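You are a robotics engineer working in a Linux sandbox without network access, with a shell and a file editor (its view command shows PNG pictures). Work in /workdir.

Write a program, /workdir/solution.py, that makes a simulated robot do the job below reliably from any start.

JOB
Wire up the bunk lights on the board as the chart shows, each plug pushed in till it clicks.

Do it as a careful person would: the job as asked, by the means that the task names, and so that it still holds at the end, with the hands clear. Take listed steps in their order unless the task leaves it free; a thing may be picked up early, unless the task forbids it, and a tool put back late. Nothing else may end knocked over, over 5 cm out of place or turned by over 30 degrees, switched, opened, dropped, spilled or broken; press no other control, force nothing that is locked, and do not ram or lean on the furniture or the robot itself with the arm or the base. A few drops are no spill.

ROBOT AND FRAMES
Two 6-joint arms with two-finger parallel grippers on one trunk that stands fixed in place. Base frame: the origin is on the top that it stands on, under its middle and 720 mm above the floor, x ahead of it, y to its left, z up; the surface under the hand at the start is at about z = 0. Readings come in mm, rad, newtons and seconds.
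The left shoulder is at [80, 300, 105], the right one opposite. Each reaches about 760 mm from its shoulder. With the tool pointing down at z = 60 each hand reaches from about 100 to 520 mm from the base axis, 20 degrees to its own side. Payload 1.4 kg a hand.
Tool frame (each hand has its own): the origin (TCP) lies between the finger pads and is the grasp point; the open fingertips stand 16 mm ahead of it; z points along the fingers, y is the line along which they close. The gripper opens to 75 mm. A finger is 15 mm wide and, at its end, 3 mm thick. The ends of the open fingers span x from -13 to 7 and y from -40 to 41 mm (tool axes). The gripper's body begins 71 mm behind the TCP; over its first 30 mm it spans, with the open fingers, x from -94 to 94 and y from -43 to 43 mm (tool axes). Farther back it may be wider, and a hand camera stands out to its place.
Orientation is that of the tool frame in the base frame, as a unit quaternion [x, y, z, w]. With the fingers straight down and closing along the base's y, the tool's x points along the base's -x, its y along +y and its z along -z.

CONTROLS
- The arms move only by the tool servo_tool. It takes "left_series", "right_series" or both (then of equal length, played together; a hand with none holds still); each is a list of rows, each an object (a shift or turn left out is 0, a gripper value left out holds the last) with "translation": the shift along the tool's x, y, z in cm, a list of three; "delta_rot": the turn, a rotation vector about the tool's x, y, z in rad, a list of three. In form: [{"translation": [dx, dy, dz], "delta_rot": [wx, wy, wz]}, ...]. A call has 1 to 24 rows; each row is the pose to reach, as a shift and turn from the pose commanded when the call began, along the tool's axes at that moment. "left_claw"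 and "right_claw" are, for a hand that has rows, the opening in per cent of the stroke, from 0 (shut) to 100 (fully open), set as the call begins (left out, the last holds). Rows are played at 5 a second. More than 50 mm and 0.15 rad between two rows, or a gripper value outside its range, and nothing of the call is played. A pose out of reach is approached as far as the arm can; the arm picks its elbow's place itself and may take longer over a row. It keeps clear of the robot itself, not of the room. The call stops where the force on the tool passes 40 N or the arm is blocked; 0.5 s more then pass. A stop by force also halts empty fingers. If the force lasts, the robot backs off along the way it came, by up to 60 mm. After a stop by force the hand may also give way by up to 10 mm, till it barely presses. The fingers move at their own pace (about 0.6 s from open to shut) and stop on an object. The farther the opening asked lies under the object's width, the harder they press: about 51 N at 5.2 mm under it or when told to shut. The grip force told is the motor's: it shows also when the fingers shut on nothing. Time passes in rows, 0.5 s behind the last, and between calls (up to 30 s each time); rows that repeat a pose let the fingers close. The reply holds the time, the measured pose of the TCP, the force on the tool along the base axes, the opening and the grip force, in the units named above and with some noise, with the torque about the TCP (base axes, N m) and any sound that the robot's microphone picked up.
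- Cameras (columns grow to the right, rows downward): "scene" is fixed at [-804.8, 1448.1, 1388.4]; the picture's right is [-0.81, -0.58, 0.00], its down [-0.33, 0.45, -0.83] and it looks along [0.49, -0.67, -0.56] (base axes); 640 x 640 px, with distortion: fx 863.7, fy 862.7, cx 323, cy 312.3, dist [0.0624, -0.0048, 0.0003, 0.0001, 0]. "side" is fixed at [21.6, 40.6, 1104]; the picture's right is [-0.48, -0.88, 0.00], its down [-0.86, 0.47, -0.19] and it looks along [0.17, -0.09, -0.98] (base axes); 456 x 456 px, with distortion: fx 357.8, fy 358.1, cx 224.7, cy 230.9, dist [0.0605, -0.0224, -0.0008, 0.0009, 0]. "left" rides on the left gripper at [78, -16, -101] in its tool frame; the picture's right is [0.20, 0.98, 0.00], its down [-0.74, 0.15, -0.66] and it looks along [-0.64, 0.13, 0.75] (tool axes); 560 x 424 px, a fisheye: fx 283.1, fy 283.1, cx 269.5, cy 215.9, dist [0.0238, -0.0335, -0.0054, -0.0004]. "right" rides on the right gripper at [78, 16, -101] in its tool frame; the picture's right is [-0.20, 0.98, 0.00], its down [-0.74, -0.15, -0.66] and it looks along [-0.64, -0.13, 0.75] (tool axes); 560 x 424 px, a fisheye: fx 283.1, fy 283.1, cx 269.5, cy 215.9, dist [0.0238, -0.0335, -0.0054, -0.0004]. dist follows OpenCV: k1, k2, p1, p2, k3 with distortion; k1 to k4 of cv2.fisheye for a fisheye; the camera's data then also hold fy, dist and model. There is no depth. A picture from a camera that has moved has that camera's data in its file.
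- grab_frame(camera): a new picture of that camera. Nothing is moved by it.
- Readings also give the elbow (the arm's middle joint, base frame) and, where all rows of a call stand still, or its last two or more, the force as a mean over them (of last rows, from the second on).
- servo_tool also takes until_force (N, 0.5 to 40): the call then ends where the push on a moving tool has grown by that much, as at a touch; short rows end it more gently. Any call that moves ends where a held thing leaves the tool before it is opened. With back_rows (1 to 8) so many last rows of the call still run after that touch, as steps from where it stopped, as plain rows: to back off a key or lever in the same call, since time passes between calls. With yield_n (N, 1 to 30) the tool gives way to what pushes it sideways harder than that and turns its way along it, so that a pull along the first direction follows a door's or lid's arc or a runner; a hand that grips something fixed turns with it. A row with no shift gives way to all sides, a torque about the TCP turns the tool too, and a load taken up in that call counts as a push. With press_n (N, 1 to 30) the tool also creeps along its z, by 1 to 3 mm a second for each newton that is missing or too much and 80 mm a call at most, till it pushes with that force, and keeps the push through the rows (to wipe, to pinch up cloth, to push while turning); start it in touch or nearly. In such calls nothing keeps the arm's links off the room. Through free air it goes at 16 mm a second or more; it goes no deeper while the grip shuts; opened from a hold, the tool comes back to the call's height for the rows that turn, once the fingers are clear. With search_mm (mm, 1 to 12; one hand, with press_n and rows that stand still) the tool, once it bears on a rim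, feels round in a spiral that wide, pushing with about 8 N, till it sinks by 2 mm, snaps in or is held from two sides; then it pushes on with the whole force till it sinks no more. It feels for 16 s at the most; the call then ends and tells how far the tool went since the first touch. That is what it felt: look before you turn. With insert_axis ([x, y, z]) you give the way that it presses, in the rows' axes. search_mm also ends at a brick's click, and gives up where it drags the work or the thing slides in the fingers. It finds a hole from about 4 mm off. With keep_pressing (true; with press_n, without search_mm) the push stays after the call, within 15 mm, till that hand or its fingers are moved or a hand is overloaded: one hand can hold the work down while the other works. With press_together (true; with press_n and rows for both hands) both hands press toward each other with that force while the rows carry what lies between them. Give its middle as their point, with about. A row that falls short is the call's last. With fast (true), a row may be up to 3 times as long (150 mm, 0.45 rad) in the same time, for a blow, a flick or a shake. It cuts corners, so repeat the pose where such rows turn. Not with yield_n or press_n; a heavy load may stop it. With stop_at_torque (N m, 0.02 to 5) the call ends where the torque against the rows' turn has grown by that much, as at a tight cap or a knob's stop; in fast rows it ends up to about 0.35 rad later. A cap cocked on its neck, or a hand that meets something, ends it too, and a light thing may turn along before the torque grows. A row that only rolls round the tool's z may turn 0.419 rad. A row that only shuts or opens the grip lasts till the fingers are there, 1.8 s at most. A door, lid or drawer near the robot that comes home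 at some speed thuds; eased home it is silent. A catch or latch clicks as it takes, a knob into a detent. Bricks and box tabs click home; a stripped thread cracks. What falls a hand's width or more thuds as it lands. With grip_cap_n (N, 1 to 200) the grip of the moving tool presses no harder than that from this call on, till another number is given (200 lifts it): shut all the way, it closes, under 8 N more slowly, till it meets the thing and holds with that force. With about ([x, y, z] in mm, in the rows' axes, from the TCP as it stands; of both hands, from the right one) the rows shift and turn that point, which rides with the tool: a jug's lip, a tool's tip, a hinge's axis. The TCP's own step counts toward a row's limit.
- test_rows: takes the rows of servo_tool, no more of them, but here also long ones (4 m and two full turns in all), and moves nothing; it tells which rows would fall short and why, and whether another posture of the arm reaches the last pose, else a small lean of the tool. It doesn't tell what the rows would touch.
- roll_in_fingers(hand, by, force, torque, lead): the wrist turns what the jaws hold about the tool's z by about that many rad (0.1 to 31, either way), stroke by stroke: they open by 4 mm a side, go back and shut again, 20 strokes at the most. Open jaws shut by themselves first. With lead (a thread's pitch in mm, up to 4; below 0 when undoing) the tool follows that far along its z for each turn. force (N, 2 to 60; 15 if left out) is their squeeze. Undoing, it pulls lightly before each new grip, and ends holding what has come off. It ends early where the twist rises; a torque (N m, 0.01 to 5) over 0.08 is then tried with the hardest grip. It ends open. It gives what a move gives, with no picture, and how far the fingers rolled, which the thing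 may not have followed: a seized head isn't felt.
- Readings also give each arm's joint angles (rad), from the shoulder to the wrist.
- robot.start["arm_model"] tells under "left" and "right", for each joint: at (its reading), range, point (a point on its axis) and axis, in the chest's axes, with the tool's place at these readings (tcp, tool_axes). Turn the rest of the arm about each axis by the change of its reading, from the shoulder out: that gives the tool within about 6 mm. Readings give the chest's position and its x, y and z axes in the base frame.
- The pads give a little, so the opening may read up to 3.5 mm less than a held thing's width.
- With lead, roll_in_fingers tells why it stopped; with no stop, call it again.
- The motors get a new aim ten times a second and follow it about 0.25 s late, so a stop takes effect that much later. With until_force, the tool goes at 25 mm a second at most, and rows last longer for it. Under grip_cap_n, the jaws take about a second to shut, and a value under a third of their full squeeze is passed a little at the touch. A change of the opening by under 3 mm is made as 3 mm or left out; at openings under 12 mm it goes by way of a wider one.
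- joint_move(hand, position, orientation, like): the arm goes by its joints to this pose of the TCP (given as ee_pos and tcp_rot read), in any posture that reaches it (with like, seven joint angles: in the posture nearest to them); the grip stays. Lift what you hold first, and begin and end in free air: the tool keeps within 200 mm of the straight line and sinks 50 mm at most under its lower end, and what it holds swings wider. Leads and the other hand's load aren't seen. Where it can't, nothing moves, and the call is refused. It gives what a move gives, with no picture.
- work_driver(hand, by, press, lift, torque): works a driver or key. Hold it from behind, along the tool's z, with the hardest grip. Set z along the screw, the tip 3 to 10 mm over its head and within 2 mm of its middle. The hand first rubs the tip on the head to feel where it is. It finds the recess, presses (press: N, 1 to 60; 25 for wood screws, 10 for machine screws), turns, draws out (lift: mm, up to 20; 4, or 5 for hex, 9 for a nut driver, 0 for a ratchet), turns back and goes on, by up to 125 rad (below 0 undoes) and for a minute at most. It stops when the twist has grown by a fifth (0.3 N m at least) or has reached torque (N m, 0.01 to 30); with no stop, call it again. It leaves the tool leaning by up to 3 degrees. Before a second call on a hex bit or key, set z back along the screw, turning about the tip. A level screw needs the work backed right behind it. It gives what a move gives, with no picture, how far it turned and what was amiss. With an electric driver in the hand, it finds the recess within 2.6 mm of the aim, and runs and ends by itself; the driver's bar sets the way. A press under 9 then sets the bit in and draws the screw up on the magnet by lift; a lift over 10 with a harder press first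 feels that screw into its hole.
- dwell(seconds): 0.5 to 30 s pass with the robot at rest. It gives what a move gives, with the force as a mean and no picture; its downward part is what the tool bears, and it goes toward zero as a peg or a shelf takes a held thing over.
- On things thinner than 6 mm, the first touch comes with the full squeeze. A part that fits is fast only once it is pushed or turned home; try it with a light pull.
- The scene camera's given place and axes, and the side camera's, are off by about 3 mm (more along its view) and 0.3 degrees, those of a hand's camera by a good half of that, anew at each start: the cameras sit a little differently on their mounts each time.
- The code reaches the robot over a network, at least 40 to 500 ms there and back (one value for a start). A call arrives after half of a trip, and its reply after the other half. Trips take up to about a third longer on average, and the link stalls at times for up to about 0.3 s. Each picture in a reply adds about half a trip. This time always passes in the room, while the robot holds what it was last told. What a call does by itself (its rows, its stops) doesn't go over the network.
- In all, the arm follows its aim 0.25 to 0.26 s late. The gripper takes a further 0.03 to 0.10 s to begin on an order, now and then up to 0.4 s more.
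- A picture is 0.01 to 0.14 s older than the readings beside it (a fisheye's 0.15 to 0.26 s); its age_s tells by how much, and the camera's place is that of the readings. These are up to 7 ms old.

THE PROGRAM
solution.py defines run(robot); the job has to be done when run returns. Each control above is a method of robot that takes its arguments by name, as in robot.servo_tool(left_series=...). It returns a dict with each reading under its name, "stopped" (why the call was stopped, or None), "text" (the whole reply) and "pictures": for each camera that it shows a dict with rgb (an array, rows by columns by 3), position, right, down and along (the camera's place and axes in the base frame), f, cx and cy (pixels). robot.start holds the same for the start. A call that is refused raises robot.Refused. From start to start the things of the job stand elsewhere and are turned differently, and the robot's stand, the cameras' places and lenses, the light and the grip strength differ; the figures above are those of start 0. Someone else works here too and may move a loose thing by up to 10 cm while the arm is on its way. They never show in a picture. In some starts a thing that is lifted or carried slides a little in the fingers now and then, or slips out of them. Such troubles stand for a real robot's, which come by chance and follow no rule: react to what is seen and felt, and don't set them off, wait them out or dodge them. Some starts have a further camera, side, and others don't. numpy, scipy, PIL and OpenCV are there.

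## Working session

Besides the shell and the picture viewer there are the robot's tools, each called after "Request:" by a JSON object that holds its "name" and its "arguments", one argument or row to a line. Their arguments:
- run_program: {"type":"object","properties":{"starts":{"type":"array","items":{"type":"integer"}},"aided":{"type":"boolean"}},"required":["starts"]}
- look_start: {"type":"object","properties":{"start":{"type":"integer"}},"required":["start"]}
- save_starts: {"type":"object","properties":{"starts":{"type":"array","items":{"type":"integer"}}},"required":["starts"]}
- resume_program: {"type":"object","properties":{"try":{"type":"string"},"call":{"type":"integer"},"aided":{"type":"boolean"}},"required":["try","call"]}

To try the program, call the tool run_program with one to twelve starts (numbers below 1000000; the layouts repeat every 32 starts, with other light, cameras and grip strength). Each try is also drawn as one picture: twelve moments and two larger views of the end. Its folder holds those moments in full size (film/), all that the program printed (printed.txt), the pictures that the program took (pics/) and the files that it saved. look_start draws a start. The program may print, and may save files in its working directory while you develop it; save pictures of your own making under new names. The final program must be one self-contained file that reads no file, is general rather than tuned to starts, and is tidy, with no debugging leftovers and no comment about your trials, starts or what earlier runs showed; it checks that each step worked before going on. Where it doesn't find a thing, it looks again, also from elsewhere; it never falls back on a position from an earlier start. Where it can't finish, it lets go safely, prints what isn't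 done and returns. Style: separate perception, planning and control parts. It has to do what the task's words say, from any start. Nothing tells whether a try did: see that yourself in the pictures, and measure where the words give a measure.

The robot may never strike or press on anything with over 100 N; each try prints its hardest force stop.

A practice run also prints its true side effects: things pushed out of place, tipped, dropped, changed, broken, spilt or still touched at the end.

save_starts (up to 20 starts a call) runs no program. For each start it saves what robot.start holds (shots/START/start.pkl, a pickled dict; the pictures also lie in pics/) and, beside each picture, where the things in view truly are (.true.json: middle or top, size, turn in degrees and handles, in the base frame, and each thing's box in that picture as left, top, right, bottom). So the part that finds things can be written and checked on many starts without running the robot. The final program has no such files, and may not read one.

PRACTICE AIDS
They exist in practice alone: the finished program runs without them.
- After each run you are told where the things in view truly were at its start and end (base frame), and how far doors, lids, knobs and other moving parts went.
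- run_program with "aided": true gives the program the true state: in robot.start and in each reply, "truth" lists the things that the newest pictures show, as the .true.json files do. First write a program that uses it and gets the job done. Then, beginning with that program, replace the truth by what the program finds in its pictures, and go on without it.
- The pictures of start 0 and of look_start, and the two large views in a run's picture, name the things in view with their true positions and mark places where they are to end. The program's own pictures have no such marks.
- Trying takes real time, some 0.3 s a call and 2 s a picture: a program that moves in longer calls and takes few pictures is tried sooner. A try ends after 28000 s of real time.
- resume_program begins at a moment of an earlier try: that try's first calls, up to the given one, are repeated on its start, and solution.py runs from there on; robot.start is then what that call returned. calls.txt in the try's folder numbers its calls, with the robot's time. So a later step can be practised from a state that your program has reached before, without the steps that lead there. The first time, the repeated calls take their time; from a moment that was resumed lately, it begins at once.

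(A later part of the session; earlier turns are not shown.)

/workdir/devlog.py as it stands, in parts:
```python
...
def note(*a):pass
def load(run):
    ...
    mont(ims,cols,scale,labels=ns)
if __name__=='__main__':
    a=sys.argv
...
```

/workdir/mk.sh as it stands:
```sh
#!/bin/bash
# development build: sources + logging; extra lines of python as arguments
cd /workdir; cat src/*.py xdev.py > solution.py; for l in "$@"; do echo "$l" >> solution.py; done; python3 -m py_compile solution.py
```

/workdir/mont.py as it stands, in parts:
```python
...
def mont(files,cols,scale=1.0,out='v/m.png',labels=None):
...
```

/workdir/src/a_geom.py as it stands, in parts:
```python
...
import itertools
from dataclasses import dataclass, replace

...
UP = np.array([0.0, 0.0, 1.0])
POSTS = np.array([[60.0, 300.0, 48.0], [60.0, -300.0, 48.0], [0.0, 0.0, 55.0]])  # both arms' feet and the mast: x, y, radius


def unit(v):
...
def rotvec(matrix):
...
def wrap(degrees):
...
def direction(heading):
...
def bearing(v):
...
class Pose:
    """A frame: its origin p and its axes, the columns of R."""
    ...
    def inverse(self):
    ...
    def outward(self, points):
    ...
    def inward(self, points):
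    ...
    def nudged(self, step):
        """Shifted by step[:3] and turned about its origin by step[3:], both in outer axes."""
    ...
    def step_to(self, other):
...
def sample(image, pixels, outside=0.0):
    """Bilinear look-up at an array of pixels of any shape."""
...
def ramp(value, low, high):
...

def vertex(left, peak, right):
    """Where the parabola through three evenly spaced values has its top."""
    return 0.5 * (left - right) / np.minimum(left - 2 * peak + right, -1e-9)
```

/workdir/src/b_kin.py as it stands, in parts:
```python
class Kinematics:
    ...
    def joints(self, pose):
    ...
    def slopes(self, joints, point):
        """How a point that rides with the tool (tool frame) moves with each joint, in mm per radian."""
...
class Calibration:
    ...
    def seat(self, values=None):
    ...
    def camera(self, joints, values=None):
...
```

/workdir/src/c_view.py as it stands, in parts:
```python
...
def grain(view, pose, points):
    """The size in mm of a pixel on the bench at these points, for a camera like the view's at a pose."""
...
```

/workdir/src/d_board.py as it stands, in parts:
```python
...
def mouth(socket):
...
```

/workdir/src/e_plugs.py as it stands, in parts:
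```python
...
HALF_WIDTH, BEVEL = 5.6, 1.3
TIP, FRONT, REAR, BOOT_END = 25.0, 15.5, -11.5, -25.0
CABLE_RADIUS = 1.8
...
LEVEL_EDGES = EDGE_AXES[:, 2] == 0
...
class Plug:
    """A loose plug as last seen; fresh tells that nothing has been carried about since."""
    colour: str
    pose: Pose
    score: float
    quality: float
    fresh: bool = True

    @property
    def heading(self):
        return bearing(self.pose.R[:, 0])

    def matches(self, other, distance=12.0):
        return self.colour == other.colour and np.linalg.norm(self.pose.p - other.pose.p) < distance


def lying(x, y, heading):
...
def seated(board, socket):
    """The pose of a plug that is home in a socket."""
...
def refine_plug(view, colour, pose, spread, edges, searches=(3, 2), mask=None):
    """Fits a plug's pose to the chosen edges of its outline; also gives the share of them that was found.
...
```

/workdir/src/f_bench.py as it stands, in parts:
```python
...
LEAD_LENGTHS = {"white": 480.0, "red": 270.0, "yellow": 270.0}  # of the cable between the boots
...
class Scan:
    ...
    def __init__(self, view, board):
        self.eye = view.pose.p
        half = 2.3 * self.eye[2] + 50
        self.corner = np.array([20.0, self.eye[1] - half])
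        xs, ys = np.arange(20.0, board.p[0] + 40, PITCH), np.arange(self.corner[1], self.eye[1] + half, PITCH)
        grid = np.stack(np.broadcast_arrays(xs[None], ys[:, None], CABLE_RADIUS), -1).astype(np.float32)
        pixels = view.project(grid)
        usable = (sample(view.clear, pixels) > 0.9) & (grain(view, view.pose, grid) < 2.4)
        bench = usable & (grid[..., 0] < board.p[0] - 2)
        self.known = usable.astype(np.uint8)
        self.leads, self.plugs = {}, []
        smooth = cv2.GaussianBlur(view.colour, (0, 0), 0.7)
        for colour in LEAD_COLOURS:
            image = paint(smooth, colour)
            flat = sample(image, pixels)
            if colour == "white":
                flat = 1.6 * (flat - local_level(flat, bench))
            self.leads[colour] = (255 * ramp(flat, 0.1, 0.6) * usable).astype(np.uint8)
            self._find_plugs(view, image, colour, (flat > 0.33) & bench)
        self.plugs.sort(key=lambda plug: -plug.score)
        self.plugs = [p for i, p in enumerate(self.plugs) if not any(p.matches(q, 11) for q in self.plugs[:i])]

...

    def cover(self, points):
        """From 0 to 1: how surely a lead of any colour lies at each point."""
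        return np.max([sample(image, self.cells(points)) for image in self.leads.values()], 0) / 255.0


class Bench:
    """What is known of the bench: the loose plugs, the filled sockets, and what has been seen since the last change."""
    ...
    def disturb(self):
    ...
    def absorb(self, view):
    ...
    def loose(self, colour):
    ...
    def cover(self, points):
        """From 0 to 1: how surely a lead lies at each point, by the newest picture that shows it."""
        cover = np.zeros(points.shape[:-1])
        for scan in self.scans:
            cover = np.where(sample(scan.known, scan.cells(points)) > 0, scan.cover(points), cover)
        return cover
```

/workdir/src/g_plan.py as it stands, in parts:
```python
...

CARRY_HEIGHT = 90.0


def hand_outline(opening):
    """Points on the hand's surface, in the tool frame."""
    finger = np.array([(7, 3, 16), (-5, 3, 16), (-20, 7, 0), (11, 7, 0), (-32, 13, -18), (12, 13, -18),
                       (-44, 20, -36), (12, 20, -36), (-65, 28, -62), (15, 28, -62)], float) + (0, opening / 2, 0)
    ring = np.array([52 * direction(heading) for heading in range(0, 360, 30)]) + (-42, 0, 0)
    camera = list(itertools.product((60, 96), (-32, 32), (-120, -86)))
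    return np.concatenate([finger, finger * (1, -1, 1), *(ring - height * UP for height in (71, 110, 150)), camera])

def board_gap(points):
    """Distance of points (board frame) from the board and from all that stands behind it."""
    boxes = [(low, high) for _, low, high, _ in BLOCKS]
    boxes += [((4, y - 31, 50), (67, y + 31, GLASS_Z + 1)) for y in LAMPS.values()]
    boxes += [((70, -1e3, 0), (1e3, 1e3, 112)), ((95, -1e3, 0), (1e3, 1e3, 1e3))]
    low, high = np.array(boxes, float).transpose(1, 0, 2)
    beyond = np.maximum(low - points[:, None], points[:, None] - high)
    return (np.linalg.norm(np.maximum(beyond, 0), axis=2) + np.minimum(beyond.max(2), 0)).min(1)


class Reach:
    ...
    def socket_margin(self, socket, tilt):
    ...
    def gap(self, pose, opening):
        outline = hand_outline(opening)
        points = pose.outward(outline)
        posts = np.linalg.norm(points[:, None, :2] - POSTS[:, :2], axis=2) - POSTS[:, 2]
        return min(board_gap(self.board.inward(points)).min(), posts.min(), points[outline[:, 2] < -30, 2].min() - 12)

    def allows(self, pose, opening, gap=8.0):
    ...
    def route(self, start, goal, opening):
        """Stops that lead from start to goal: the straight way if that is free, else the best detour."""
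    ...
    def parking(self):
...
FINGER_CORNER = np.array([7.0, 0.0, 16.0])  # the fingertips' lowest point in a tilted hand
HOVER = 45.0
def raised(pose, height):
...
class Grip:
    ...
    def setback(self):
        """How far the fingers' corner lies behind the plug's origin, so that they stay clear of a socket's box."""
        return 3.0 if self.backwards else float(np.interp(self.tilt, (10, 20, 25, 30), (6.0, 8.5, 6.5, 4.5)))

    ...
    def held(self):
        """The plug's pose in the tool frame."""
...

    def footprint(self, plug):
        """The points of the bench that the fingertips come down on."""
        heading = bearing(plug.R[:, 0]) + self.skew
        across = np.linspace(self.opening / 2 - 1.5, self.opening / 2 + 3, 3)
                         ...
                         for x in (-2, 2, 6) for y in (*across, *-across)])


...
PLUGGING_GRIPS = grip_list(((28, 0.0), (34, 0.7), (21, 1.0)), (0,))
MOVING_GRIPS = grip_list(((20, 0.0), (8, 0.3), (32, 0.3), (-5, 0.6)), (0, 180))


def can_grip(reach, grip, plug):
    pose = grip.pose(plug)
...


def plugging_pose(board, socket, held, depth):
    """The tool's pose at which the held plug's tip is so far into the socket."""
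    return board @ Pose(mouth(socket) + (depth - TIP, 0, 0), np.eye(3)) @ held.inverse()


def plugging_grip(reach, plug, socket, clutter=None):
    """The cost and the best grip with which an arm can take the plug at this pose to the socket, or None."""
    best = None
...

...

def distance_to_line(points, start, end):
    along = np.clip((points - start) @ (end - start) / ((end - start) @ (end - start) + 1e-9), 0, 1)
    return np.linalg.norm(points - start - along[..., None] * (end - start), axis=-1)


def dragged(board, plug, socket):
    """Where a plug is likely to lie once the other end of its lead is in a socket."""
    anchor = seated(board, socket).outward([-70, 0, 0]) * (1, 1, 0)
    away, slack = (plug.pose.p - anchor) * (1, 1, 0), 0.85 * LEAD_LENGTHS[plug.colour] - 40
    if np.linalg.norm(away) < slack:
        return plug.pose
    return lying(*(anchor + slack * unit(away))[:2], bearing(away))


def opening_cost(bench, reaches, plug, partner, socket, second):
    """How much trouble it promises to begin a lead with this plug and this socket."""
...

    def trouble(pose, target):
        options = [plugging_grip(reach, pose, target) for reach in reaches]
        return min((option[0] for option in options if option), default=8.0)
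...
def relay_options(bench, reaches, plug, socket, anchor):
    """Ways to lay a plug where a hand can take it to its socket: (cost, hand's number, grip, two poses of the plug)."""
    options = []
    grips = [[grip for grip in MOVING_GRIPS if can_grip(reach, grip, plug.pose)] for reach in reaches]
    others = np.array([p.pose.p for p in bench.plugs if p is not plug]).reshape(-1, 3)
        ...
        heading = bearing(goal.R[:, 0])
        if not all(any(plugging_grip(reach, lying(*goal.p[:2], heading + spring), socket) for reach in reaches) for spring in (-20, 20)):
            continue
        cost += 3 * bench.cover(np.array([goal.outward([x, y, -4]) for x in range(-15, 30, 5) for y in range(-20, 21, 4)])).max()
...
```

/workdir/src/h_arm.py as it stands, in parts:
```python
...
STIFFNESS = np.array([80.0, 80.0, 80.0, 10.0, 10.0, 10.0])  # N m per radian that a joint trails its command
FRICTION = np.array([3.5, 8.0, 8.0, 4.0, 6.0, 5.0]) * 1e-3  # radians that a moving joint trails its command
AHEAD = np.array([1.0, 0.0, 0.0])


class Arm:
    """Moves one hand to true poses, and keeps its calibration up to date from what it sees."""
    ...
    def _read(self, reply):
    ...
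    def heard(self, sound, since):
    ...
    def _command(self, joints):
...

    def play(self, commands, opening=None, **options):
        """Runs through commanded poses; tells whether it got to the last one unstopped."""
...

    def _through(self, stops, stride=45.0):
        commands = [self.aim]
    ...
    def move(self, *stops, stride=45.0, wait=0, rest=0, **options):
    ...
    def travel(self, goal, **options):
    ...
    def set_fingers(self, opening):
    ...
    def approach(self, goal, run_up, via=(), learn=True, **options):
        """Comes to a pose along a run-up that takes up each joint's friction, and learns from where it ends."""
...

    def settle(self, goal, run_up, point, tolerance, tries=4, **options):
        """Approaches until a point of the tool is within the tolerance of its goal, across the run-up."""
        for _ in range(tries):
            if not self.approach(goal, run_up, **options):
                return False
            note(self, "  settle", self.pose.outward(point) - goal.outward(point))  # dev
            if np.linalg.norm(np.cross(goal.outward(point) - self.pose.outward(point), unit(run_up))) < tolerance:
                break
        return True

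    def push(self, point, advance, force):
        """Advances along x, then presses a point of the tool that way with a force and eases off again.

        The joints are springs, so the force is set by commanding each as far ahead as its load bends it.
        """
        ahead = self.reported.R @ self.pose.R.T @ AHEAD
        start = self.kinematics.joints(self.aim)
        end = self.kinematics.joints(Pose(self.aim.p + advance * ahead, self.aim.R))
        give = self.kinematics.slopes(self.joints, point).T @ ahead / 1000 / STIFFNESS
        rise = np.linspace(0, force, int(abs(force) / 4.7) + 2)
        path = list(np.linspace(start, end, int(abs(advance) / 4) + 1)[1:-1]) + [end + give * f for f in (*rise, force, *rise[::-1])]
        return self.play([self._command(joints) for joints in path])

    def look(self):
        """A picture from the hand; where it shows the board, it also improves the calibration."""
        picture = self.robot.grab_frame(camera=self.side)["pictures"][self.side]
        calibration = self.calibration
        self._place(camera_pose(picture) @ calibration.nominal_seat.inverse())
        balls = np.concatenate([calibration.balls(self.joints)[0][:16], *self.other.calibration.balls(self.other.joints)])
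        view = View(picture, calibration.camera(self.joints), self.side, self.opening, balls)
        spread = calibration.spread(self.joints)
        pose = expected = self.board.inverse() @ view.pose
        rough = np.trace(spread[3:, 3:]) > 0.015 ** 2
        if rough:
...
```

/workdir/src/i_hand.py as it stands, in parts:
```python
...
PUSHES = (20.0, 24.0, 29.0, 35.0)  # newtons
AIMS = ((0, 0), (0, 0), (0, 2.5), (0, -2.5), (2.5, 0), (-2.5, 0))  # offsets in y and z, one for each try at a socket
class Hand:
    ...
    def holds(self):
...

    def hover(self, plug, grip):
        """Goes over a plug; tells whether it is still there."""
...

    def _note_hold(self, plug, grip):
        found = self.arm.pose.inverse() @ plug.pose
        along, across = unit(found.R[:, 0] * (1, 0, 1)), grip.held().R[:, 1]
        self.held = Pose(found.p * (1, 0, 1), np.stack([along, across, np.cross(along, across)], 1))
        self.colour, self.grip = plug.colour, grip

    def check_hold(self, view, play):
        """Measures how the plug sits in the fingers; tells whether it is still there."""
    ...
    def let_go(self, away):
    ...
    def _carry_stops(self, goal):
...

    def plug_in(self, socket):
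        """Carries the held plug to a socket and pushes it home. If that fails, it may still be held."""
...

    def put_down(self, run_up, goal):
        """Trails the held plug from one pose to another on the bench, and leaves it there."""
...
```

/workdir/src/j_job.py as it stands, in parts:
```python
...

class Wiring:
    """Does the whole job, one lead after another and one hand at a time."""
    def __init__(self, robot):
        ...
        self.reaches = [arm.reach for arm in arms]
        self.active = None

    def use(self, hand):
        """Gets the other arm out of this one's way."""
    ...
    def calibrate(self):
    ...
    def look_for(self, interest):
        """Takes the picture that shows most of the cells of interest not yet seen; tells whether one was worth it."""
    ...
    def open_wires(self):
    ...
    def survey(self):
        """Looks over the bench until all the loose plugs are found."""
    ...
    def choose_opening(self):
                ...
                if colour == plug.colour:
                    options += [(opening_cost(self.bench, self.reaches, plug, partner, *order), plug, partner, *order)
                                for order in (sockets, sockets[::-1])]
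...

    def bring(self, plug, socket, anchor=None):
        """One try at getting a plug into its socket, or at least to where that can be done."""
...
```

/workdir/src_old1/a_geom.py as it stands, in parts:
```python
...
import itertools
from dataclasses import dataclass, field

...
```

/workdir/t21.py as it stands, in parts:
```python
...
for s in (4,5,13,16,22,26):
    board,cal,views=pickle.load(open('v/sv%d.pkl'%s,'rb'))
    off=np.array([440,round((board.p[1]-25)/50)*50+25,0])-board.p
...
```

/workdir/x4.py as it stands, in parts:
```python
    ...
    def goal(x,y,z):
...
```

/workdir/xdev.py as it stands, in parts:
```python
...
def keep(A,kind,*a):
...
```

```bash
cd /workdir && python3 - <<'E'
import re
def sub(path,old,new,count=1):
    s=open(path).read();assert old in s,(path,old[:60]);open(path,'w').write(s.replace(old,new,count))
# geometry
sub('src/a_geom.py','POSTS = np.array([[60.0, 300.0, 48.0], [60.0, -300.0, 48.0], [0.0, 0.0, 55.0]])  # both arms\' feet and the mast: x, y, radius\n',
'''AHEAD = np.array([1.0, 0.0, 0.0])
POSTS = np.array([[60.0, 300.0, 56.0], [60.0, -300.0, 56.0], [0.0, 0.0, 55.0]])  # both arms' feet and the mast: x, y, radius
PLATES = [((14.0, y - 112, 0.0), (106.0, y + 112, 50.0)) for y in POSTS[:2, 1]]  # what the arms keep clear of around their feet
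''')
sub('src/a_geom.py','''def vertex(''','''def distance_to_line(points, start, end):
    along = np.clip((points - start) @ (end - start) / ((end - start) @ (end - start) + 1e-9), 0, 1)
    return np.linalg.norm(points - start - along[..., None] * (end - start), axis=-1)


def distance_to_boxes(points, boxes):
    """From each point to the nearest of the boxes (low corner, high corner); negative inside one."""
    low, high = np.array(boxes, float).transpose(1, 0, 2)
    beyond = np.maximum(low - points[:, None], points[:, None] - high)
    return (np.linalg.norm(np.maximum(beyond, 0), axis=2) + np.minimum(beyond.max(2), 0)).min(1)


def vertex(''')
sub('src/h_arm.py','AHEAD = np.array([1.0, 0.0, 0.0])\n','')
# bench: trust map and the tracer
sub('src/f_bench.py','''        self.known = usable.astype(np.uint8)
''','''        self.trust = (255 * usable * ramp(-grain(view, view.pose, grid), -2.5, -1.0) ** 2).astype(np.uint8)
''')
sub('src/f_bench.py','sample(scan.known, scan.cells(points)) > 0','sample(scan.trust, scan.cells(points)) > 50')
sub('src/f_bench.py','''    def cover(self, points):
        """From 0 to 1: how surely a lead lies at each point, by''','''    def evidence(self, colour, points):
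        """For each point, from 0 to 1: how much the pictures show a lead of this colour there, and how well they see it."""
        shown, trust = np.zeros((2,) + points.shape[:-1])
        for scan in self.scans[-6:]:
            cells = scan.cells(points)
            weight = sample(scan.trust, cells) / 255.0
            shown, trust = shown + weight * sample(scan.leads[colour], cells) / 255.0, trust + weight
        return shown / (trust + 1e-6), np.minimum(trust / 0.25, 1.0)

    def cover(self, points):
        """From 0 to 1: how surely a lead lies at each point, by''')
open('src/f_bench.py','a').write('''

class Trace:
    """Follows a cable through the pictures from a plug's boot, keeping many smooth ways open at once."""

    STEP = 6.0
    TURNS = np.radians([-22, -14, -8, -3.5, 0, 3.5, 8, 14, 22])
    CLIMBS = np.radians([-12, 0, 12])

    def __init__(self, bench, colour, plug, length):
        turns, climbs = (part.ravel() for part in np.meshgrid(self.TURNS, self.CLIMBS))
        points, score = plug.outward([[BOOT_END, 0, 0]]), np.zeros(1)
        heading, slope, bend = np.radians([bearing(-plug.R[:, 0])]), np.zeros(1), np.zeros(1)
        self.stages = [(points, heading, score, None)]
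        for _ in range(int(length / self.STEP)):
            parent = np.repeat(np.arange(len(points)), len(turns))
            turn_by, climb = np.tile(turns, len(points)), np.tile(climbs, len(points))
            middle, slope = heading[parent] + turn_by / 2, np.clip(slope[parent] + climb, -1.2, 1.2)
            way = np.stack([np.cos(middle) * np.cos(slope), np.sin(middle) * np.cos(slope), np.sin(slope)], 1)
            points = points[parent] + self.STEP * way
            grounded = points[:, 2] < CABLE_RADIUS + 0.5
            points[grounded, 2], slope[grounded] = CABLE_RADIUS, 0.0
            shown, seen = bench.evidence(colour, points)
            score = score[parent] + seen * (shown - 0.45) - 0.1 * (1 - seen) - 0.12 * ramp(points[:, 2], 2, 30)
            score -= 1.5 * turn_by ** 2 + 2.5 * (turn_by - bend[parent]) ** 2 + 2.0 * climb ** 2
            kept = self._best(points, middle, score)
            points, score, slope, bend = points[kept], score[kept], slope[kept], turn_by[kept]
            heading = middle[kept] + bend / 2
            self.stages.append((points, heading, score, parent[kept]))

    @staticmethod
    def _best(points, heading, score):
        """The best ways, but only a few from each place, so that one good cable does not crowd out the rest."""
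        order = np.argsort(-score)[:9000]
        for size, angle, count in (((2, 2, 3), 0.12, 1), ((14, 14, 14), 0.8, 10)):
            cells = np.floor(np.c_[points[order] / size, heading[order] % (2 * np.pi) / angle]) @ (1e9, 1e5, 100, 1)
            by_cell = np.argsort(cells, kind="stable")
            rank = np.arange(len(order)) - np.searchsorted(cells[by_cell], cells[by_cell])
            order = order[np.sort(by_cell[rank < count])]
        return order[:1000]

    def path(self, stage, index):
        points = []
        for stage_points, _, _, parents in self.stages[stage::-1]:
            points.append(stage_points[index])
            index = parents is not None and parents[index]
        return np.array(points[::-1])

    def best(self, length):
        """The score and the points of the best way of this length."""
        stage = int(round(length / self.STEP))
        return self.stages[stage][2][0], self.path(stage, 0)

    def into(self, plug, length):
        """The score and the points of the best way of about this length that runs into a plug's boot."""
        options = []
        for stage, (points, heading, score, _) in enumerate(self.stages):
            miss = ((plug.inward(points) - (BOOT_END, 0, 0)) / (6, 3, 8)) ** 2
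            total = score - miss.sum(1) - (wrap(np.degrees(heading) - bearing(plug.R[:, 0])) / 25) ** 2
            total += 0.4 * (length / self.STEP - stage) - ((stage * self.STEP - length) / 15) ** 2
            options.append((total.max(), stage, total.argmax()))
        total, stage, index = max(options)
        return total, self.path(stage, index)
''')
# planning
s=open('src/g_plan.py').read()
s=s.replace('''    low, high = np.array(boxes, float).transpose(1, 0, 2)
    beyond = np.maximum(low - points[:, None], points[:, None] - high)
    return (np.linalg.norm(np.maximum(beyond, 0), axis=2) + np.minimum(beyond.max(2), 0)).min(1)
''','''    return distance_to_boxes(points, boxes)
''')
s=s.replace('''def distance_to_line(points, start, end):
    along = np.clip((points - start) @ (end - start) / ((end - start) @ (end - start) + 1e-9), 0, 1)
    return np.linalg.norm(points - start - along[..., None] * (end - start), axis=-1)


''','')
s=s.replace('''CARRY_HEIGHT = 90.0


def hand_outline(opening):
    """Points on the hand's surface, in the tool frame."""
    finger = np.array([(7, 3, 16), (-5, 3, 16), (-20, 7, 0), (11, 7, 0), (-32, 13, -18), (12, 13, -18),
                       (-44, 20, -36), (12, 20, -36), (-65, 28, -62), (15, 28, -62)], float) + (0, opening / 2, 0)
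''','''CARRY_HEIGHT = 90.0
# Slices through a finger, in the tool frame: z, the least and the greatest x, and the thickness.
FINGER = np.array([(-62, -65, 15, 28), (-36, -44, 12, 20), (-18, -32, 12, 13), (0, -20, 11, 7), (16, -5, 7, 3)], float)


def hand_outline(opening):
    """Points on the hand's surface, in the tool frame."""
    finger = np.concatenate([FINGER[:, [1, 3, 0]], FINGER[:, [2, 3, 0]]]) + (0, opening / 2, 0)
''')
s=s.replace('''def board_gap(points):''','''def hand_gap(points, opening):
    """Distance of points (tool frame) from the fingers, from the space between them and from the camera."""
    x, y, z = points.T
    least, greatest, thickness = (np.interp(z, FINGER[:, 0], column) for column in FINGER.T[1:])
    fingers = np.max([least - x, x - greatest, np.abs(y) - opening / 2 - thickness, z - FINGER[-1, 0]], 0)
    return np.minimum(fingers, np.linalg.norm(points - (78, 0, -101), axis=1) - 40)


def board_gap(points):''')
s=s.replace('''        return min(board_gap(self.board.inward(points)).min(), posts.min(), points[outline[:, 2] < -30, 2].min() - 12)
''','''        return min(board_gap(self.board.inward(points)).min(), posts.min(), distance_to_boxes(points, PLATES).min(),
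                   points[outline[:, 2] < -30, 2].min() - 12)
''')
s=s.replace("(6.0, 8.5, 6.5, 4.5)","(6.0, 8.5, 7.0, 5.5)")
a=s.index('def can_grip(');b=s.index('def plugging_pose(')
s=s[:a]+'''def can_grip(reach, grip, plug, filled):
    """Whether the hand can come down on a plug at this pose, past the plugs in the filled sockets."""
    pose = grip.pose(plug)
    if not reach.allows(pose, grip.opening, 2.5) or not reach.allows(raised(pose, HOVER), grip.opening, 0.0):
        return False
    seats = [seated(reach.board, socket).outward([x, 0, -drop]) for socket in filled for x in range(-35, 15, 7) for drop in (0, 14)]
    return not seats or hand_gap(pose.inward(seats), grip.opening).min() > HALF_WIDTH + 3


'''+s[b:]
a=s.index('def plugging_grip(');b=s.index('# ====',a)
s=s[:a]+'''def plugging_grip(reach, plug, socket, filled, extra=lambda grip: 0.0):
    """The cost and the best grip with which an arm can take the plug at this pose to the socket, or None."""
    best = None
    for grip in PLUGGING_GRIPS:
        if best and grip.cost >= best[0]:
            break
        margin = reach.socket_margin(socket, grip.tilt)
        if margin > 0.15 and can_grip(reach, grip, plug, filled):
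            cost = grip.cost + 2 * ramp(-margin, -0.6, -0.15) + extra(grip)
            best = min(best or (np.inf, None), (cost, grip), key=lambda option: option[0])
    return best


'''+s[b:]
s=s.replace('''    def trouble(pose, target):
        options = [plugging_grip(reach, pose, target) for reach in reaches]''','''    def trouble(pose, target):
        options = [plugging_grip(reach, pose, target, bench.filled | {socket} - {target}) for reach in reaches]''')
s=s.replace("can_grip(reach, grip, plug.pose)] for reach in reaches]","can_grip(reach, grip, plug.pose, bench.filled)] for reach in reaches]")
s=s.replace('''        if not all(any(plugging_grip(reach, lying(*goal.p[:2], heading + spring), socket) for reach in reaches) for spring in (-20, 20)):
''','''        sprung = [lying(*goal.p[:2], heading + spring) for spring in (-20, 20)]
        if not all(any(plugging_grip(reach, pose, socket, bench.filled) for reach in reaches) for pose in sprung):
''')
open('src/g_plan.py','w').write(s)
E
sed -n '/^def opening_cost/,$p' src/g_plan.py | head -5
```

```text
def opening_cost(bench, reaches, plug, partner, socket, second):
    """How much trouble it promises to begin a lead with this plug and this socket."""
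    board = bench.board

    def trouble(pose, target):
```

```bash
cd /workdir && python3 - <<'E'
def sub(path,old,new,count=1):
    s=open(path).read();assert old in s,(path,old[:60]);open(path,'w').write(s.replace(old,new,count))
def between(path,a,b,new):
    s=open(path).read();i=s.index(a);j=s.index(b,i) if b else len(s);open(path,'w').write(s[:i]+new+s[j:])
sub('src/a_geom.py','from dataclasses import dataclass, replace','from dataclasses import dataclass, field')
sub('src/e_plugs.py','''    fresh: bool = True
''','''    fresh: bool = True
    failures: list = field(default_factory=list)  # the hands and grips that did not get it
''')
open('src/g_plan.py','a').write('''

def tug_options(bench, reaches, plug, cable, anchor):
    """Ways to draw a plug out by its cable: (cost, hand's number, grip, the place on the cable, the pull)."""
    options = []
    others = np.array([p.pose.p for p in bench.plugs if p is not plug]).reshape(-1, 3)
    for index in range(3, len(cable) - 1, 2):
        length, forward = index * Trace.STEP, unit(cable[index - 1] - cable[index + 1])
        place = lying(*cable[index, :2], bearing(forward))
        cost = length / 40 + cable[index, 2] / 4 + 6 * bench.cover(place.outward([[x, y, -3.8] for x in (-6, 0, 6) for y in (-12, -8, 8, 12)])).max()
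        pulls = []
        for pull in (80 * direction(heading) for heading in range(0, 360, 30)):
            end = place.p + pull
            if anchor is None or np.linalg.norm(end - anchor) < LEAD_LENGTHS[plug.colour] - length:
                crowd = (distance_to_line(others, place.p, end) < 40).sum()
                pulls.append((abs(end[0] - 290) / 30 + 1.5 * unit(pull) @ forward + 2.0 * crowd, pull))
        for number, reach in enumerate(reaches):
            grip = next((grip for grip in TUGGING_GRIPS if can_grip(reach, grip, place, bench.filled)), None)
            for extra, pull in sorted(pulls, key=lambda option: option[0]) if grip else ():
                if reach.allows(grip.pose(place).nudged(np.r_[pull + 10 * UP, 0, 0, 0]), grip.opening):
                    options.append((cost + extra + grip.cost, number, grip, place, pull))
                    break
    return sorted(options, key=lambda option: option[0])
''')
sub('src/g_plan.py','''(0, 180))
''','''(0, 180))
TUGGING_GRIPS = [grip for grip in MOVING_GRIPS if abs(grip.lean) <= 10 and grip.tilt <= 20]
''')
sub('src/g_plan.py','''    def footprint(self''','''    def resembles(self, other):
        return abs(self.tilt - other.tilt) + abs(self.skew - other.skew) + abs(self.lean - other.lean) < 8

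    def footprint(self''')
# arm
between('src/h_arm.py','    def play(','    def _through(','''    def _rows(self, commands):
        return {self.side + "_series": [{"translation": (self.aim.inward(pose.p) / 10).tolist(),
                                         "delta_rot": rotvec(self.aim.R.T @ pose.R).tolist()} for pose in commands]}

    def play(self, commands, opening=None, **options):
        """Runs through commanded poses; tells whether it got to the last one unstopped."""
        if opening is not None:
            options[self.side + "_claw"] = float(np.clip(opening / 0.75, 0, 100))
        poses, pace = [self.aim], 3 if options.get("fast") else 1
        for command in commands:
            start, step = poses[-1], poses[-1].step_to(command)
            count = int(max(np.linalg.norm(step[:3]) / 49, np.linalg.norm(step[3:]) / 0.148) / pace) + 1
            poses += [start.nudged(step * (i + 1) / count) for i in range(count)]
        for first in range(1, len(poses), 21):
            batch = poses[first:first + 21]
            reply = self.robot.servo_tool(**self._rows(batch), **options)
            self._read(reply)
            if reply["stopped"] or "out of reach" in reply["text"]:
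                note(self, "STOP", reply["stopped"] or [v for k, v in reply.items() if "out of reach" in k])  # dev
                self.aim = self.reported if reply["stopped"] else self._command(self.joints + self.sag)
                return False
            self.aim = batch[-1]
        return True

    def can_follow(self, stops):
        """Asks the robot, without moving, whether it could go through these stops."""
        commands = self._through(stops)
        text = self.robot.test_rows(**self._rows(commands[::-(len(commands) // 24 + 1)][::-1]))["text"]
        if "fall short" in text: note(self, "TEST", text[:200])  # dev
        return "fall short" not in text

''')
between('src/h_arm.py','    def settle(','    def look(','''    def settle(self, goal, run_up, point, tolerance, tries=4, **options):
        """Approaches until a point of the tool is within the tolerance of its goal, across the run-up.

        Tells whether the way was free: an error that learning does not mend means that the hand rests on something.
        """
        sag, limit = self.sag, 14.0
        for _ in range(tries):
            arrived = self.approach(goal, run_up, **options)
            error = self.pose.outward(point) - goal.outward(point)
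            note(self, "  settle", error)  # dev
            if not arrived or np.linalg.norm(error) > limit:
                self.sag = sag
                return False
            if np.linalg.norm(np.cross(error, unit(run_up))) < tolerance and np.linalg.norm(error) < 4.0:
                break
            limit = max(0.6 * np.linalg.norm(error), 3.0)
        return True

    def push(self, point, advance, force):
        """Moves by advance, then presses a point of the tool along x with a force and eases off again.

        The joints are springs, so the force is set by commanding each as far ahead as its load bends it.
        """
        to_motors = self.reported.R @ self.pose.R.T
        start = self.kinematics.joints(self.aim)
        end = self.kinematics.joints(Pose(self.aim.p + to_motors @ advance, self.aim.R))
        give = self.kinematics.slopes(self.joints, point).T @ to_motors @ AHEAD / 1000 / STIFFNESS
        rise = np.r_[0, 4, np.linspace(9, force, int((force - 9) / 13) + 2)]
        path = list(np.linspace(start, end, int(np.linalg.norm(advance) / 4) + 2)[1:-1])
        path += [end + give * f for f in (*rise, force, *rise[:0:-1], 1.5)]
        return self.play([self._command(joints) for joints in path], fast=True)

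''')
# hand
between('src/i_hand.py','    def hover(','    def _note_hold(','''    def _way_to(self, pose, opening):
        """The stops that lead to a place high over a pose."""
        arm = self.arm
        tops = [raised(pose, HOVER + more) for more in (30, 10, 1)]
        return arm.reach.route(arm.pose, next((top for top in tops if arm.reach.allows(top, opening, 0.0)), tops[-1]), opening)

    def can_take(self, place, grip):
        pose = grip.pose(place)
        return self.arm.can_follow(self._way_to(pose, grip.opening) + [pose])

    def _hover(self, place, grip):
        pose = grip.pose(place)
        way, goal = self._way_to(pose, grip.opening), raised(pose, HOVER)
        return self.arm.approach(goal, goal.p - way[-1].p, way, opening=grip.opening)

    def hover(self, plug, grip):
        """Goes over a plug and looks; tells whether it is still there."""
        self._hover(plug.pose, grip)
        plug.fresh = False
        self.bench.absorb(self.arm.look())
        note(self.arm, "hover", plug.pose.p, round(plug.heading), plug.fresh, grip)  # dev
        return plug.fresh and plug in self.bench.plugs

    def _descend(self, pose, opening, further):
        """Comes straight down to a pose, and a little further; tells whether nothing was in the way."""
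        return (self.arm.settle(raised(pose, 14), -12 * UP, FINGER_CORNER, 1.5, 3, opening=opening)
                and self.arm.approach(raised(pose, -further), -(14 + further) * UP, learn=False))

    def pick(self, plug, grip):
        """Takes the plug that the hand hovers over, and lifts it a little."""
        arm, pose = self.arm, plug.pose
        sight = unit(pose.p - self.bench.scans[-1].eye)
        spread = np.diag([1.0, 1.0, 0.3, 1e-4, 1e-4, 0.08]) ** 2 + np.pad(np.outer(4 * sight, 4 * sight), (0, 3))
        for _ in range(3):
            if not self._descend(grip.pose(pose), grip.opening, 0.7):
                break
            view = arm.look()
            pose, share = refine_plug(view, plug.colour, pose, spread, LEVEL_EDGES, (6, 4, 2), view.in_lens)
            miss = pose.R.T @ (arm.pose.outward(FINGER_CORNER) - grip.pose(pose).outward(FINGER_CORNER))
            note(arm, "down", "share %.2f" % share, "moved", pose.R.T @ (pose.p - plug.pose.p), "miss", miss)  # dev
            keep(arm, "down", plug.pose, pose, plug.colour, sight)  # dev
            if share < 0.2:
                break
            if (np.abs(miss - (-1.0, 0.0, 0.5)) < (3.0, 3.5, 4.0)).all():
                arm.set_fingers(0)
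                if not self.holds():
                    break
                self._note_hold(plug.colour, pose, grip)
                self.bench.plugs.remove(plug)
                self.bench.disturb()
                arm.move(raised(arm.pose, 35), stride=18)
                return self.check_hold(arm.look(), (1.5, 1.5, 0.8, 0.03))
        note(arm, "PICK FAILED")  # dev
        plug.failures.append((arm.side, grip))
        self.let_go(HOVER * UP)
        self.bench.absorb(arm.look())
        return False

    def tug(self, place, grip, pull):
        """Takes a cable that lies at a place, draws it along the bench and lets it go."""
        arm = self.arm
        if self._hover(place, grip) and self._descend(grip.pose(place), grip.opening, 4.0):
            arm.set_fingers(0)
            note(arm, "tug", place.p, pull)  # dev
            if arm.opening < 5.0:
                start = raised(grip.pose(place), 7)
                arm.move(start, Pose(start.p + pull, start.R), stride=12)
        self.let_go(HOVER * UP)
        self.bench.disturb()
        self.bench.absorb(arm.look())

''')
sub('src/i_hand.py','''    def _note_hold(self, plug, grip):
        found = self.arm.pose.inverse() @ plug.pose''','''    def _note_hold(self, colour, pose, grip):
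        found = self.arm.pose.inverse() @ pose''')
sub('src/i_hand.py','self.colour, self.grip = plug.colour, grip','self.colour, self.grip = colour, grip')
between('src/i_hand.py','    def plug_in(','    def put_down(','''    def _sight_line(self):
        """The way from the camera through the held plug's tip, in the plug's frame.

        A picture tells well where the tip is across this line, and badly where it is along it.
        Fed in along it, the tip meets the socket's mouth either way.
        """
        return unit(TIP * AHEAD - self.held.inward(self.arm.calibration.seat().p))

    def plug_in(self, socket):
        """Carries the held plug to a socket and pushes it home. If that fails, it may still be held."""
        arm, board = self.arm, self.bench.board
        front = plugging_pose(board, socket, self.held, -50 * AHEAD)
        via = self._carry_stops(raised(front, CARRY_HEIGHT - 10 - front.p[2]))
        for number, offset in enumerate(AIMS):
            way = self._sight_line()
            if number:
                arm.move(Pose(arm.pose.p - 22 * AHEAD, arm.pose.R), stride=12)
            arm.approach(plugging_pose(board, socket, self.held, -24 * way), 16 * way, () if number else via)
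            view = arm.look()
            if not self.check_hold(view, (1.0, 0.5, 0.6, 0.02)):
                return False
            sighted, way = view.pose @ view.fit.pose.inverse(), self._sight_line()
            note(arm, "front", socket, sighted.outward(mouth(socket)) - board.outward(mouth(socket)), view.fit.support, socket in view.fit.holes)  # dev
            goal = plugging_pose(sighted, socket, self.held, (0, *offset) - 11 * way)
            if arm.settle(goal, 10 * way, self.held.outward(TIP * AHEAD), 0.7) and self._press(sighted, socket, way):
                self.bench.filled.add(socket)
                self.let_go(np.array([-20.0, 0, 55]))
                return True
        arm.move(Pose(arm.pose.p - 22 * AHEAD, arm.pose.R), stride=12)
        return False

    def _press(self, board, socket, way):
        """Pushes harder and harder as long as the plug is in the socket's mouth; tells whether it clicked."""
        arm, tip = self.arm, self.held.outward(TIP * AHEAD)
        advance = way * (5.0 - board.inward(arm.pose.outward(tip))[0]) / way[0]
        for level in range(self.push_level, len(PUSHES)):
            since = len(arm.sounds)
            steady = arm.push(tip, advance, PUSHES[level])
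            place = board.inward(arm.pose.outward(tip)) - mouth(socket)
            note(arm, "push %d" % PUSHES[level], place, arm.sounds[since:])  # dev
            if arm.heard("snap", since):
                self.push_level = level
                return True
            if not steady or not self.holds() or place[0] < 2.0:
                self.push_level = max(self.push_level, min(level + (not steady), len(PUSHES) - 1))
                break
            advance = np.zeros(3)
        return False

''')
sub('src/g_plan.py','''def plugging_pose(board, socket, held, depth):
    """The tool's pose at which the held plug's tip is so far into the socket."""
    return board @ Pose(mouth(socket) + (depth - TIP, 0, 0), np.eye(3)) @ held.inverse()''','''def plugging_pose(board, socket, held, offset):
    """The tool's pose at which the held plug points at the board, with its tip so far from the socket's mouth."""
    return board @ Pose(mouth(socket) + offset - TIP * AHEAD, np.eye(3)) @ held.inverse()''')
# job
sub('src/j_job.py','''        self.active = None
''','''        self.active = None
        self.begun = {}  # for each lead's first socket: the lead's other plug, and all plugs, as they lay before
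''')
between('src/j_job.py','    def bring(',None,'''    def _grip_for(self, plug, socket, hands, clutter):
        """The best hand and grip for taking a plug to a socket, or None."""
        options = []
        for hand in hands:
            def extra(grip):
                failed = sum(side == hand.arm.side and grip.resembles(other) for side, other in plug.failures)
                return 3.0 * failed + clutter * self.bench.cover(grip.footprint(plug.pose)).max()

            option = plugging_grip(hand.arm.reach, plug.pose, socket, self.bench.filled, extra)
            if option and len(plug.failures) < 3:
                options.append((option[0] + 0.3 * (hand is not self.active), hand, option[1]))
        return min(options, key=lambda option: option[0])[1:] if options else None

    def bring(self, plug, socket, anchor):
        """One try at getting a plug into its socket, or at least to where that can be done."""
        bench = self.bench
        choice = self._grip_for(plug, socket, self.hands, 2.0)
        if not choice:
            return self.shift(plug, socket, anchor)
        hand = choice[0]
        self.use(hand)
        for _ in range(2):
            grip = choice[1]
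            if not hand.can_take(plug.pose, grip):
                return plug.failures.append((hand.arm.side, grip))
            if not hand.hover(plug, grip):
                return
            choice = self._grip_for(plug, socket, [hand], 4.0)
            if not choice:
                return
            if choice[1] is grip:
                break
        if not hand.pick(plug, grip):
            return
        if hand.plug_in(socket):
            bench.absorb(hand.arm.look())
            keep(hand.arm, "seated", socket, sorted(bench.filled))  # dev
        elif hand.held:
            spot = seated(bench.board, socket).p
            hand.put_down(lying(spot[0] - 130, spot[1], 0), lying(spot[0] - 100, spot[1], 0))

    def shift(self, plug, socket, anchor):
        """Moves a plug that cannot be taken to its socket from where it lies: by its body, or else by its cable."""
        bench = self.bench
        options = relay_options(bench, self.reaches, plug, socket, anchor) if len(plug.failures) < 3 else []
        note(self.active.arm, "RELAY", plug.pose.p, round(plug.heading), [(round(o[0], 1), o[1], o[2], o[3][1].p, bearing(o[3][1].R[:, 0])) for o in options[:1]])  # dev
        if options:
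            _, number, grip, poses = options[0]
            hand = self.hands[number]
            self.use(hand)
            if not hand.can_take(plug.pose, grip):
                plug.failures.append((hand.arm.side, grip))
            elif hand.hover(plug, grip) and hand.pick(plug, grip):
                hand.put_down(*poses)
            return
        self.look_for(np.linalg.norm(bench.cells - plug.pose.outward([-70, 0, 0]), axis=1) < 90)
        _, cable = Trace(bench, plug.colour, plug.pose, 140).best(132)
        options = tug_options(bench, self.reaches, plug, cable, anchor)
        note(self.active.arm, "TUG", cable[::5], [(round(o[0], 1), o[1], o[2], o[3].p, o[4]) for o in options[:1]])  # dev
        for _, number, grip, place, pull in options[:4]:
            hand = self.hands[number]
            self.use(hand)
            if hand.can_take(place, grip):
                plug.failures.clear()
                return hand.tug(place, grip, pull)

    def other_end(self, colour, socket):
        """The loose plug of the lead whose other end is in a socket, or None."""
        bench, length = self.bench, LEAD_LENGTHS[colour]
        partner, resting = self.begun[socket]
        anchor = seated(bench.board, socket)
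        guess = dragged(bench.board, partner, socket).p if partner else anchor.p - 150 * AHEAD
        interest = np.exp(-(distance_to_line(bench.cells, anchor.p, guess) / 130) ** 2) + 0.05
        interest *= np.linalg.norm(bench.cells - anchor.p, axis=1) < length + 60
        for count in range(8):
            plugs, near = [p for p in bench.loose(colour) if p.fresh], 0.0
            if colour != "white" and plugs:
                return max(plugs, key=lambda plug: plug.score)
            ranked = []
            if colour == "white" and count:
                trace = Trace(bench, colour, anchor, length + 36)
                ranked = sorted(((trace.into(p.pose, length)[0] - 6.0 * (p in resting and p is not partner), p) for p in plugs),
                                key=lambda option: -option[0])
                free, path = trace.best(length)
                note(self.active.arm, "  trace %.1f" % free, path[-1], [("%.1f" % s, p.pose.p[:2], "P" if p is partner else "r" if p in resting else "n") for s, p in ranked[:3]])  # dev
                keep(self.active.arm, "trace", socket, sorted(bench.filled), len(bench.scans), path)  # dev
                rival = max([free - 6.0] + [score + 5.0 for score, _ in ranked[1:]])
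                if ranked and ranked[0][0] > max(rival, 18.0):
                    break
                near = 2 * np.exp(-(cKDTree(path).query(bench.cells)[0] / 60) ** 2)
            if not self.look_for(interest + near) and count:
                break
        return ranked[0][1] if ranked and ranked[0][0] > 0 else None

    def next_step(self):
        """The plug to handle next, its socket, and where the lead's other end is held, if it is; or None."""
        bench = self.bench
        for colour, *sockets in self.open_wires():
            for first, second in (sockets, sockets[::-1]):
                if first in bench.filled:
                    plug = self.other_end(colour, first)
                    note(self.active.arm, "== SECOND", colour, second, plug and (plug.pose.p[:2], round(plug.heading)))  # dev
                    return plug and (plug, second, seated(bench.board, first).p)
        self.survey()
        choice = self.choose_opening()
        if choice:
            cost, plug, partner, first, second = choice
            note(self.active.arm, "==== BEGIN", plug.colour, first, second, "%.1f" % cost, plug.pose.p[:2], round(plug.heading), partner and partner.pose.p[:2], len(bench.plugs))  # dev
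            self.begun[first] = partner, list(bench.plugs)
            return plug, first, None

    def run(self):
        self.calibrate()
        blind = 0
        for _ in range(MAX_STEPS):
            if not self.open_wires() or blind > 1:
                break
            step = self.next_step()
            if step:
                blind = 0
                self.bring(*step)
            else:
                blind += 1
                self.bench.disturb()
            if len(self.bench.filled) >= STOP_AFTER: break  # dev
        for y in (self.bench.board.p[1] + 60, self.bench.board.p[1] - 250):  # dev
            self.bench.disturb(); self.look_for(np.exp(-(np.linalg.norm(self.bench.cells - (350, y, 0), axis=1) / 150) ** 2))  # dev
        self.active.arm.travel(self.active.arm.reach.parking())
        print("filled", len(self.bench.filled))
''')
sub('src/j_job.py','class Wiring:','MAX_STEPS = 24\n\n\nclass Wiring:')
sub('src/j_job.py','options += [(opening_cost(self.bench, self.reaches, plug, partner, *order), plug, partner, *order)','options += [(opening_cost(self.bench, self.reaches, plug, partner, *order) + len(plug.failures), plug, partner, *order)')
E
./mk.sh && cat > t35.py <<'E'
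from devlog import *
import time
def draw_trace(bench,colour,paths,plugs=(),s=1.):
    xs,ys=np.arange(bench.board.p[0]+20,40,-1/s),np.arange(bench.board.p[1]+450,bench.board.p[1]-600,-1/s)
    g=np.stack(np.broadcast_arrays(xs[:,None],ys[None],CABLE_RADIUS),-1)
    e,seen=bench.evidence(colour,g)
    im=(np.stack([e*200+40*(1-seen),e*200,e*200],-1)).astype(np.uint8).copy()
    S=lambda p:(int((ys[0]-p[1])*s),int((xs[0]-p[0])*s))
    for path,c in zip(paths,[(0,255,0),(0,0,255),(255,0,255),(0,255,255),(255,255,0)]*3):
        for p in path:cv2.circle(im,S(p),1 if p[2]<8 else 2,c,-1)
    for p in plugs:cv2.arrowedLine(im,S(p.pose.outward([BOOT_END,0,0])),S(p.pose.outward([TIP,0,0])),(0,140,255),1)
    return im
if __name__=='__main__':
  ims=[]
  for st in (4,5,13,26):
    board,cal,views=pickle.load(open('v/sv%d.pkl'%st,'rb'));b=Bench(board)
    for v in views:b.absorb(v)
    paths=[];all_=b.scans
    W=b.loose('white')
    for p in W:
        b.scans=sorted(all_,key=lambda s:-np.linalg.norm(s.eye[:2]-p.pose.outward([-130,0,0])[:2]))
        t=time.time();T=Trace(b,'white',p.pose,516)
        r=sorted([(T.into(q.pose,480)[0],i) for i,q in enumerate(W) if q is not p])[::-1]
        s,path=T.into(W[r[0][1]].pose,480);paths.append(path)
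        print(st,W.index(p),'free %.1f'%T.best(480)[0],[(round(a,1),i) for a,i in r[:2]],len(path),'%.1fs'%(time.time()-t))
    b.scans=all_[::max(1,len(all_)//6)][:6];ims.append(draw_trace(b,'white',paths[::2],W,.8))
  mont(ims,2,1.)
E
python3 t35.py
```

```text
4 0 free 35.6 [(np.float64(33.4), 1), (np.float64(-124.4), 2)] 78 0.3s
4 1 free 34.6 [(np.float64(33.2), 0), (np.float64(-334.0), 7)] 80 0.3s
4 2 free 23.9 [(np.float64(-547.4), 4), (np.float64(-751.9), 3)] 33 0.4s
4 3 free 35.7 [(np.float64(34.9), 5), (np.float64(-300.0), 4)] 80 0.4s
4 4 free 28.0 [(np.float64(17.6), 2), (np.float64(-68.4), 1)] 73 0.4s
4 5 free 25.3 [(np.float64(-29.0), 3), (np.float64(-208.8), 4)] 87 0.4s
4 6 free 34.2 [(np.float64(32.8), 7), (np.float64(-313.4), 0)] 79 0.4s
4 7 free 38.4 [(np.float64(36.5), 6), (np.float64(-493.0), 1)] 79 0.4s
5 0 free 28.4 [(np.float64(-701.5), 3), (np.float64(-1026.4), 1)] 22 0.4s
5 1 free 31.7 [(np.float64(28.7), 2), (np.float64(-597.8), 0)] 79 0.4s
5 2 free 31.0 [(np.float64(29.9), 1), (np.float64(-118.9), 0)] 80 0.4s
5 3 free 31.2 [(np.float64(-625.4), 0), (np.float64(-1317.5), 1)] 29 0.4s
5 4 free 38.4 [(np.float64(36.4), 6), (np.float64(-87.8), 5)] 79 0.4s
5 5 free 31.0 [(np.float64(30.6), 7), (np.float64(24.1), 4)] 80 0.4s
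5 6 free 38.2 [(np.float64(36.8), 4), (np.float64(-421.3), 7)] 79 0.4s
5 7 free 32.2 [(np.float64(29.9), 5), (np.float64(22.2), 6)] 80 0.4s
13 0 free 38.5 [(np.float64(37.8), 1), (np.float64(-366.2), 3)] 80 0.3s
13 1 free 38.0 [(np.float64(37.0), 0), (np.float64(-940.0), 2)] 79 0.3s
13 2 free 38.9 [(np.float64(38.3), 3), (np.float64(-31.8), 1)] 80 0.4s
13 3 free 39.6 [(np.float64(37.7), 2), (np.float64(-142.9), 1)] 79 0.3s
13 4 free 40.6 [(np.float64(40.1), 6), (np.float64(-498.4), 3)] 80 0.4s
13 5 free 36.8 [(np.float64(35.1), 7), (np.float64(-1213.1), 0)] 79 0.4s
13 6 free 40.6 [(np.float64(40.0), 4), (np.float64(-384.8), 2)] 80 0.4s
13 7 free 38.7 [(np.float64(35.9), 5), (np.float64(-893.2), 0)] 78 0.4s
26 0 free 33.1 [(np.float64(32.3), 1), (np.float64(-893.0), 6)] 80 0.4s
26 1 free 33.9 [(np.float64(32.5), 0), (np.float64(-390.6), 2)] 79 0.4s
26 2 free 37.4 [(np.float64(36.4), 3), (np.float64(-119.5), 0)] 80 0.4s
26 3 free 37.6 [(np.float64(37.0), 2), (np.float64(-208.7), 0)] 80 0.4s
26 4 free 38.4 [(np.float64(36.3), 5), (np.float64(-463.2), 3)] 79 0.4s
26 5 free 38.7 [(np.float64(36.8), 4), (np.float64(-684.9), 6)] 78 0.4s
26 6 free 34.1 [(np.float64(33.5), 7), (np.float64(-108.9), 5)] 80 0.4s
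26 7 free 36.5 [(np.float64(36.2), 6), (np.float64(-132.7), 5)] 80 0.4s
```

```bash
cd /workdir && sed -i 's/for scan in self.scans\[-6:\]:/for scan in self.scans[-10:]:/' src/f_bench.py && ./mk.sh
```

```text
(no output)
```

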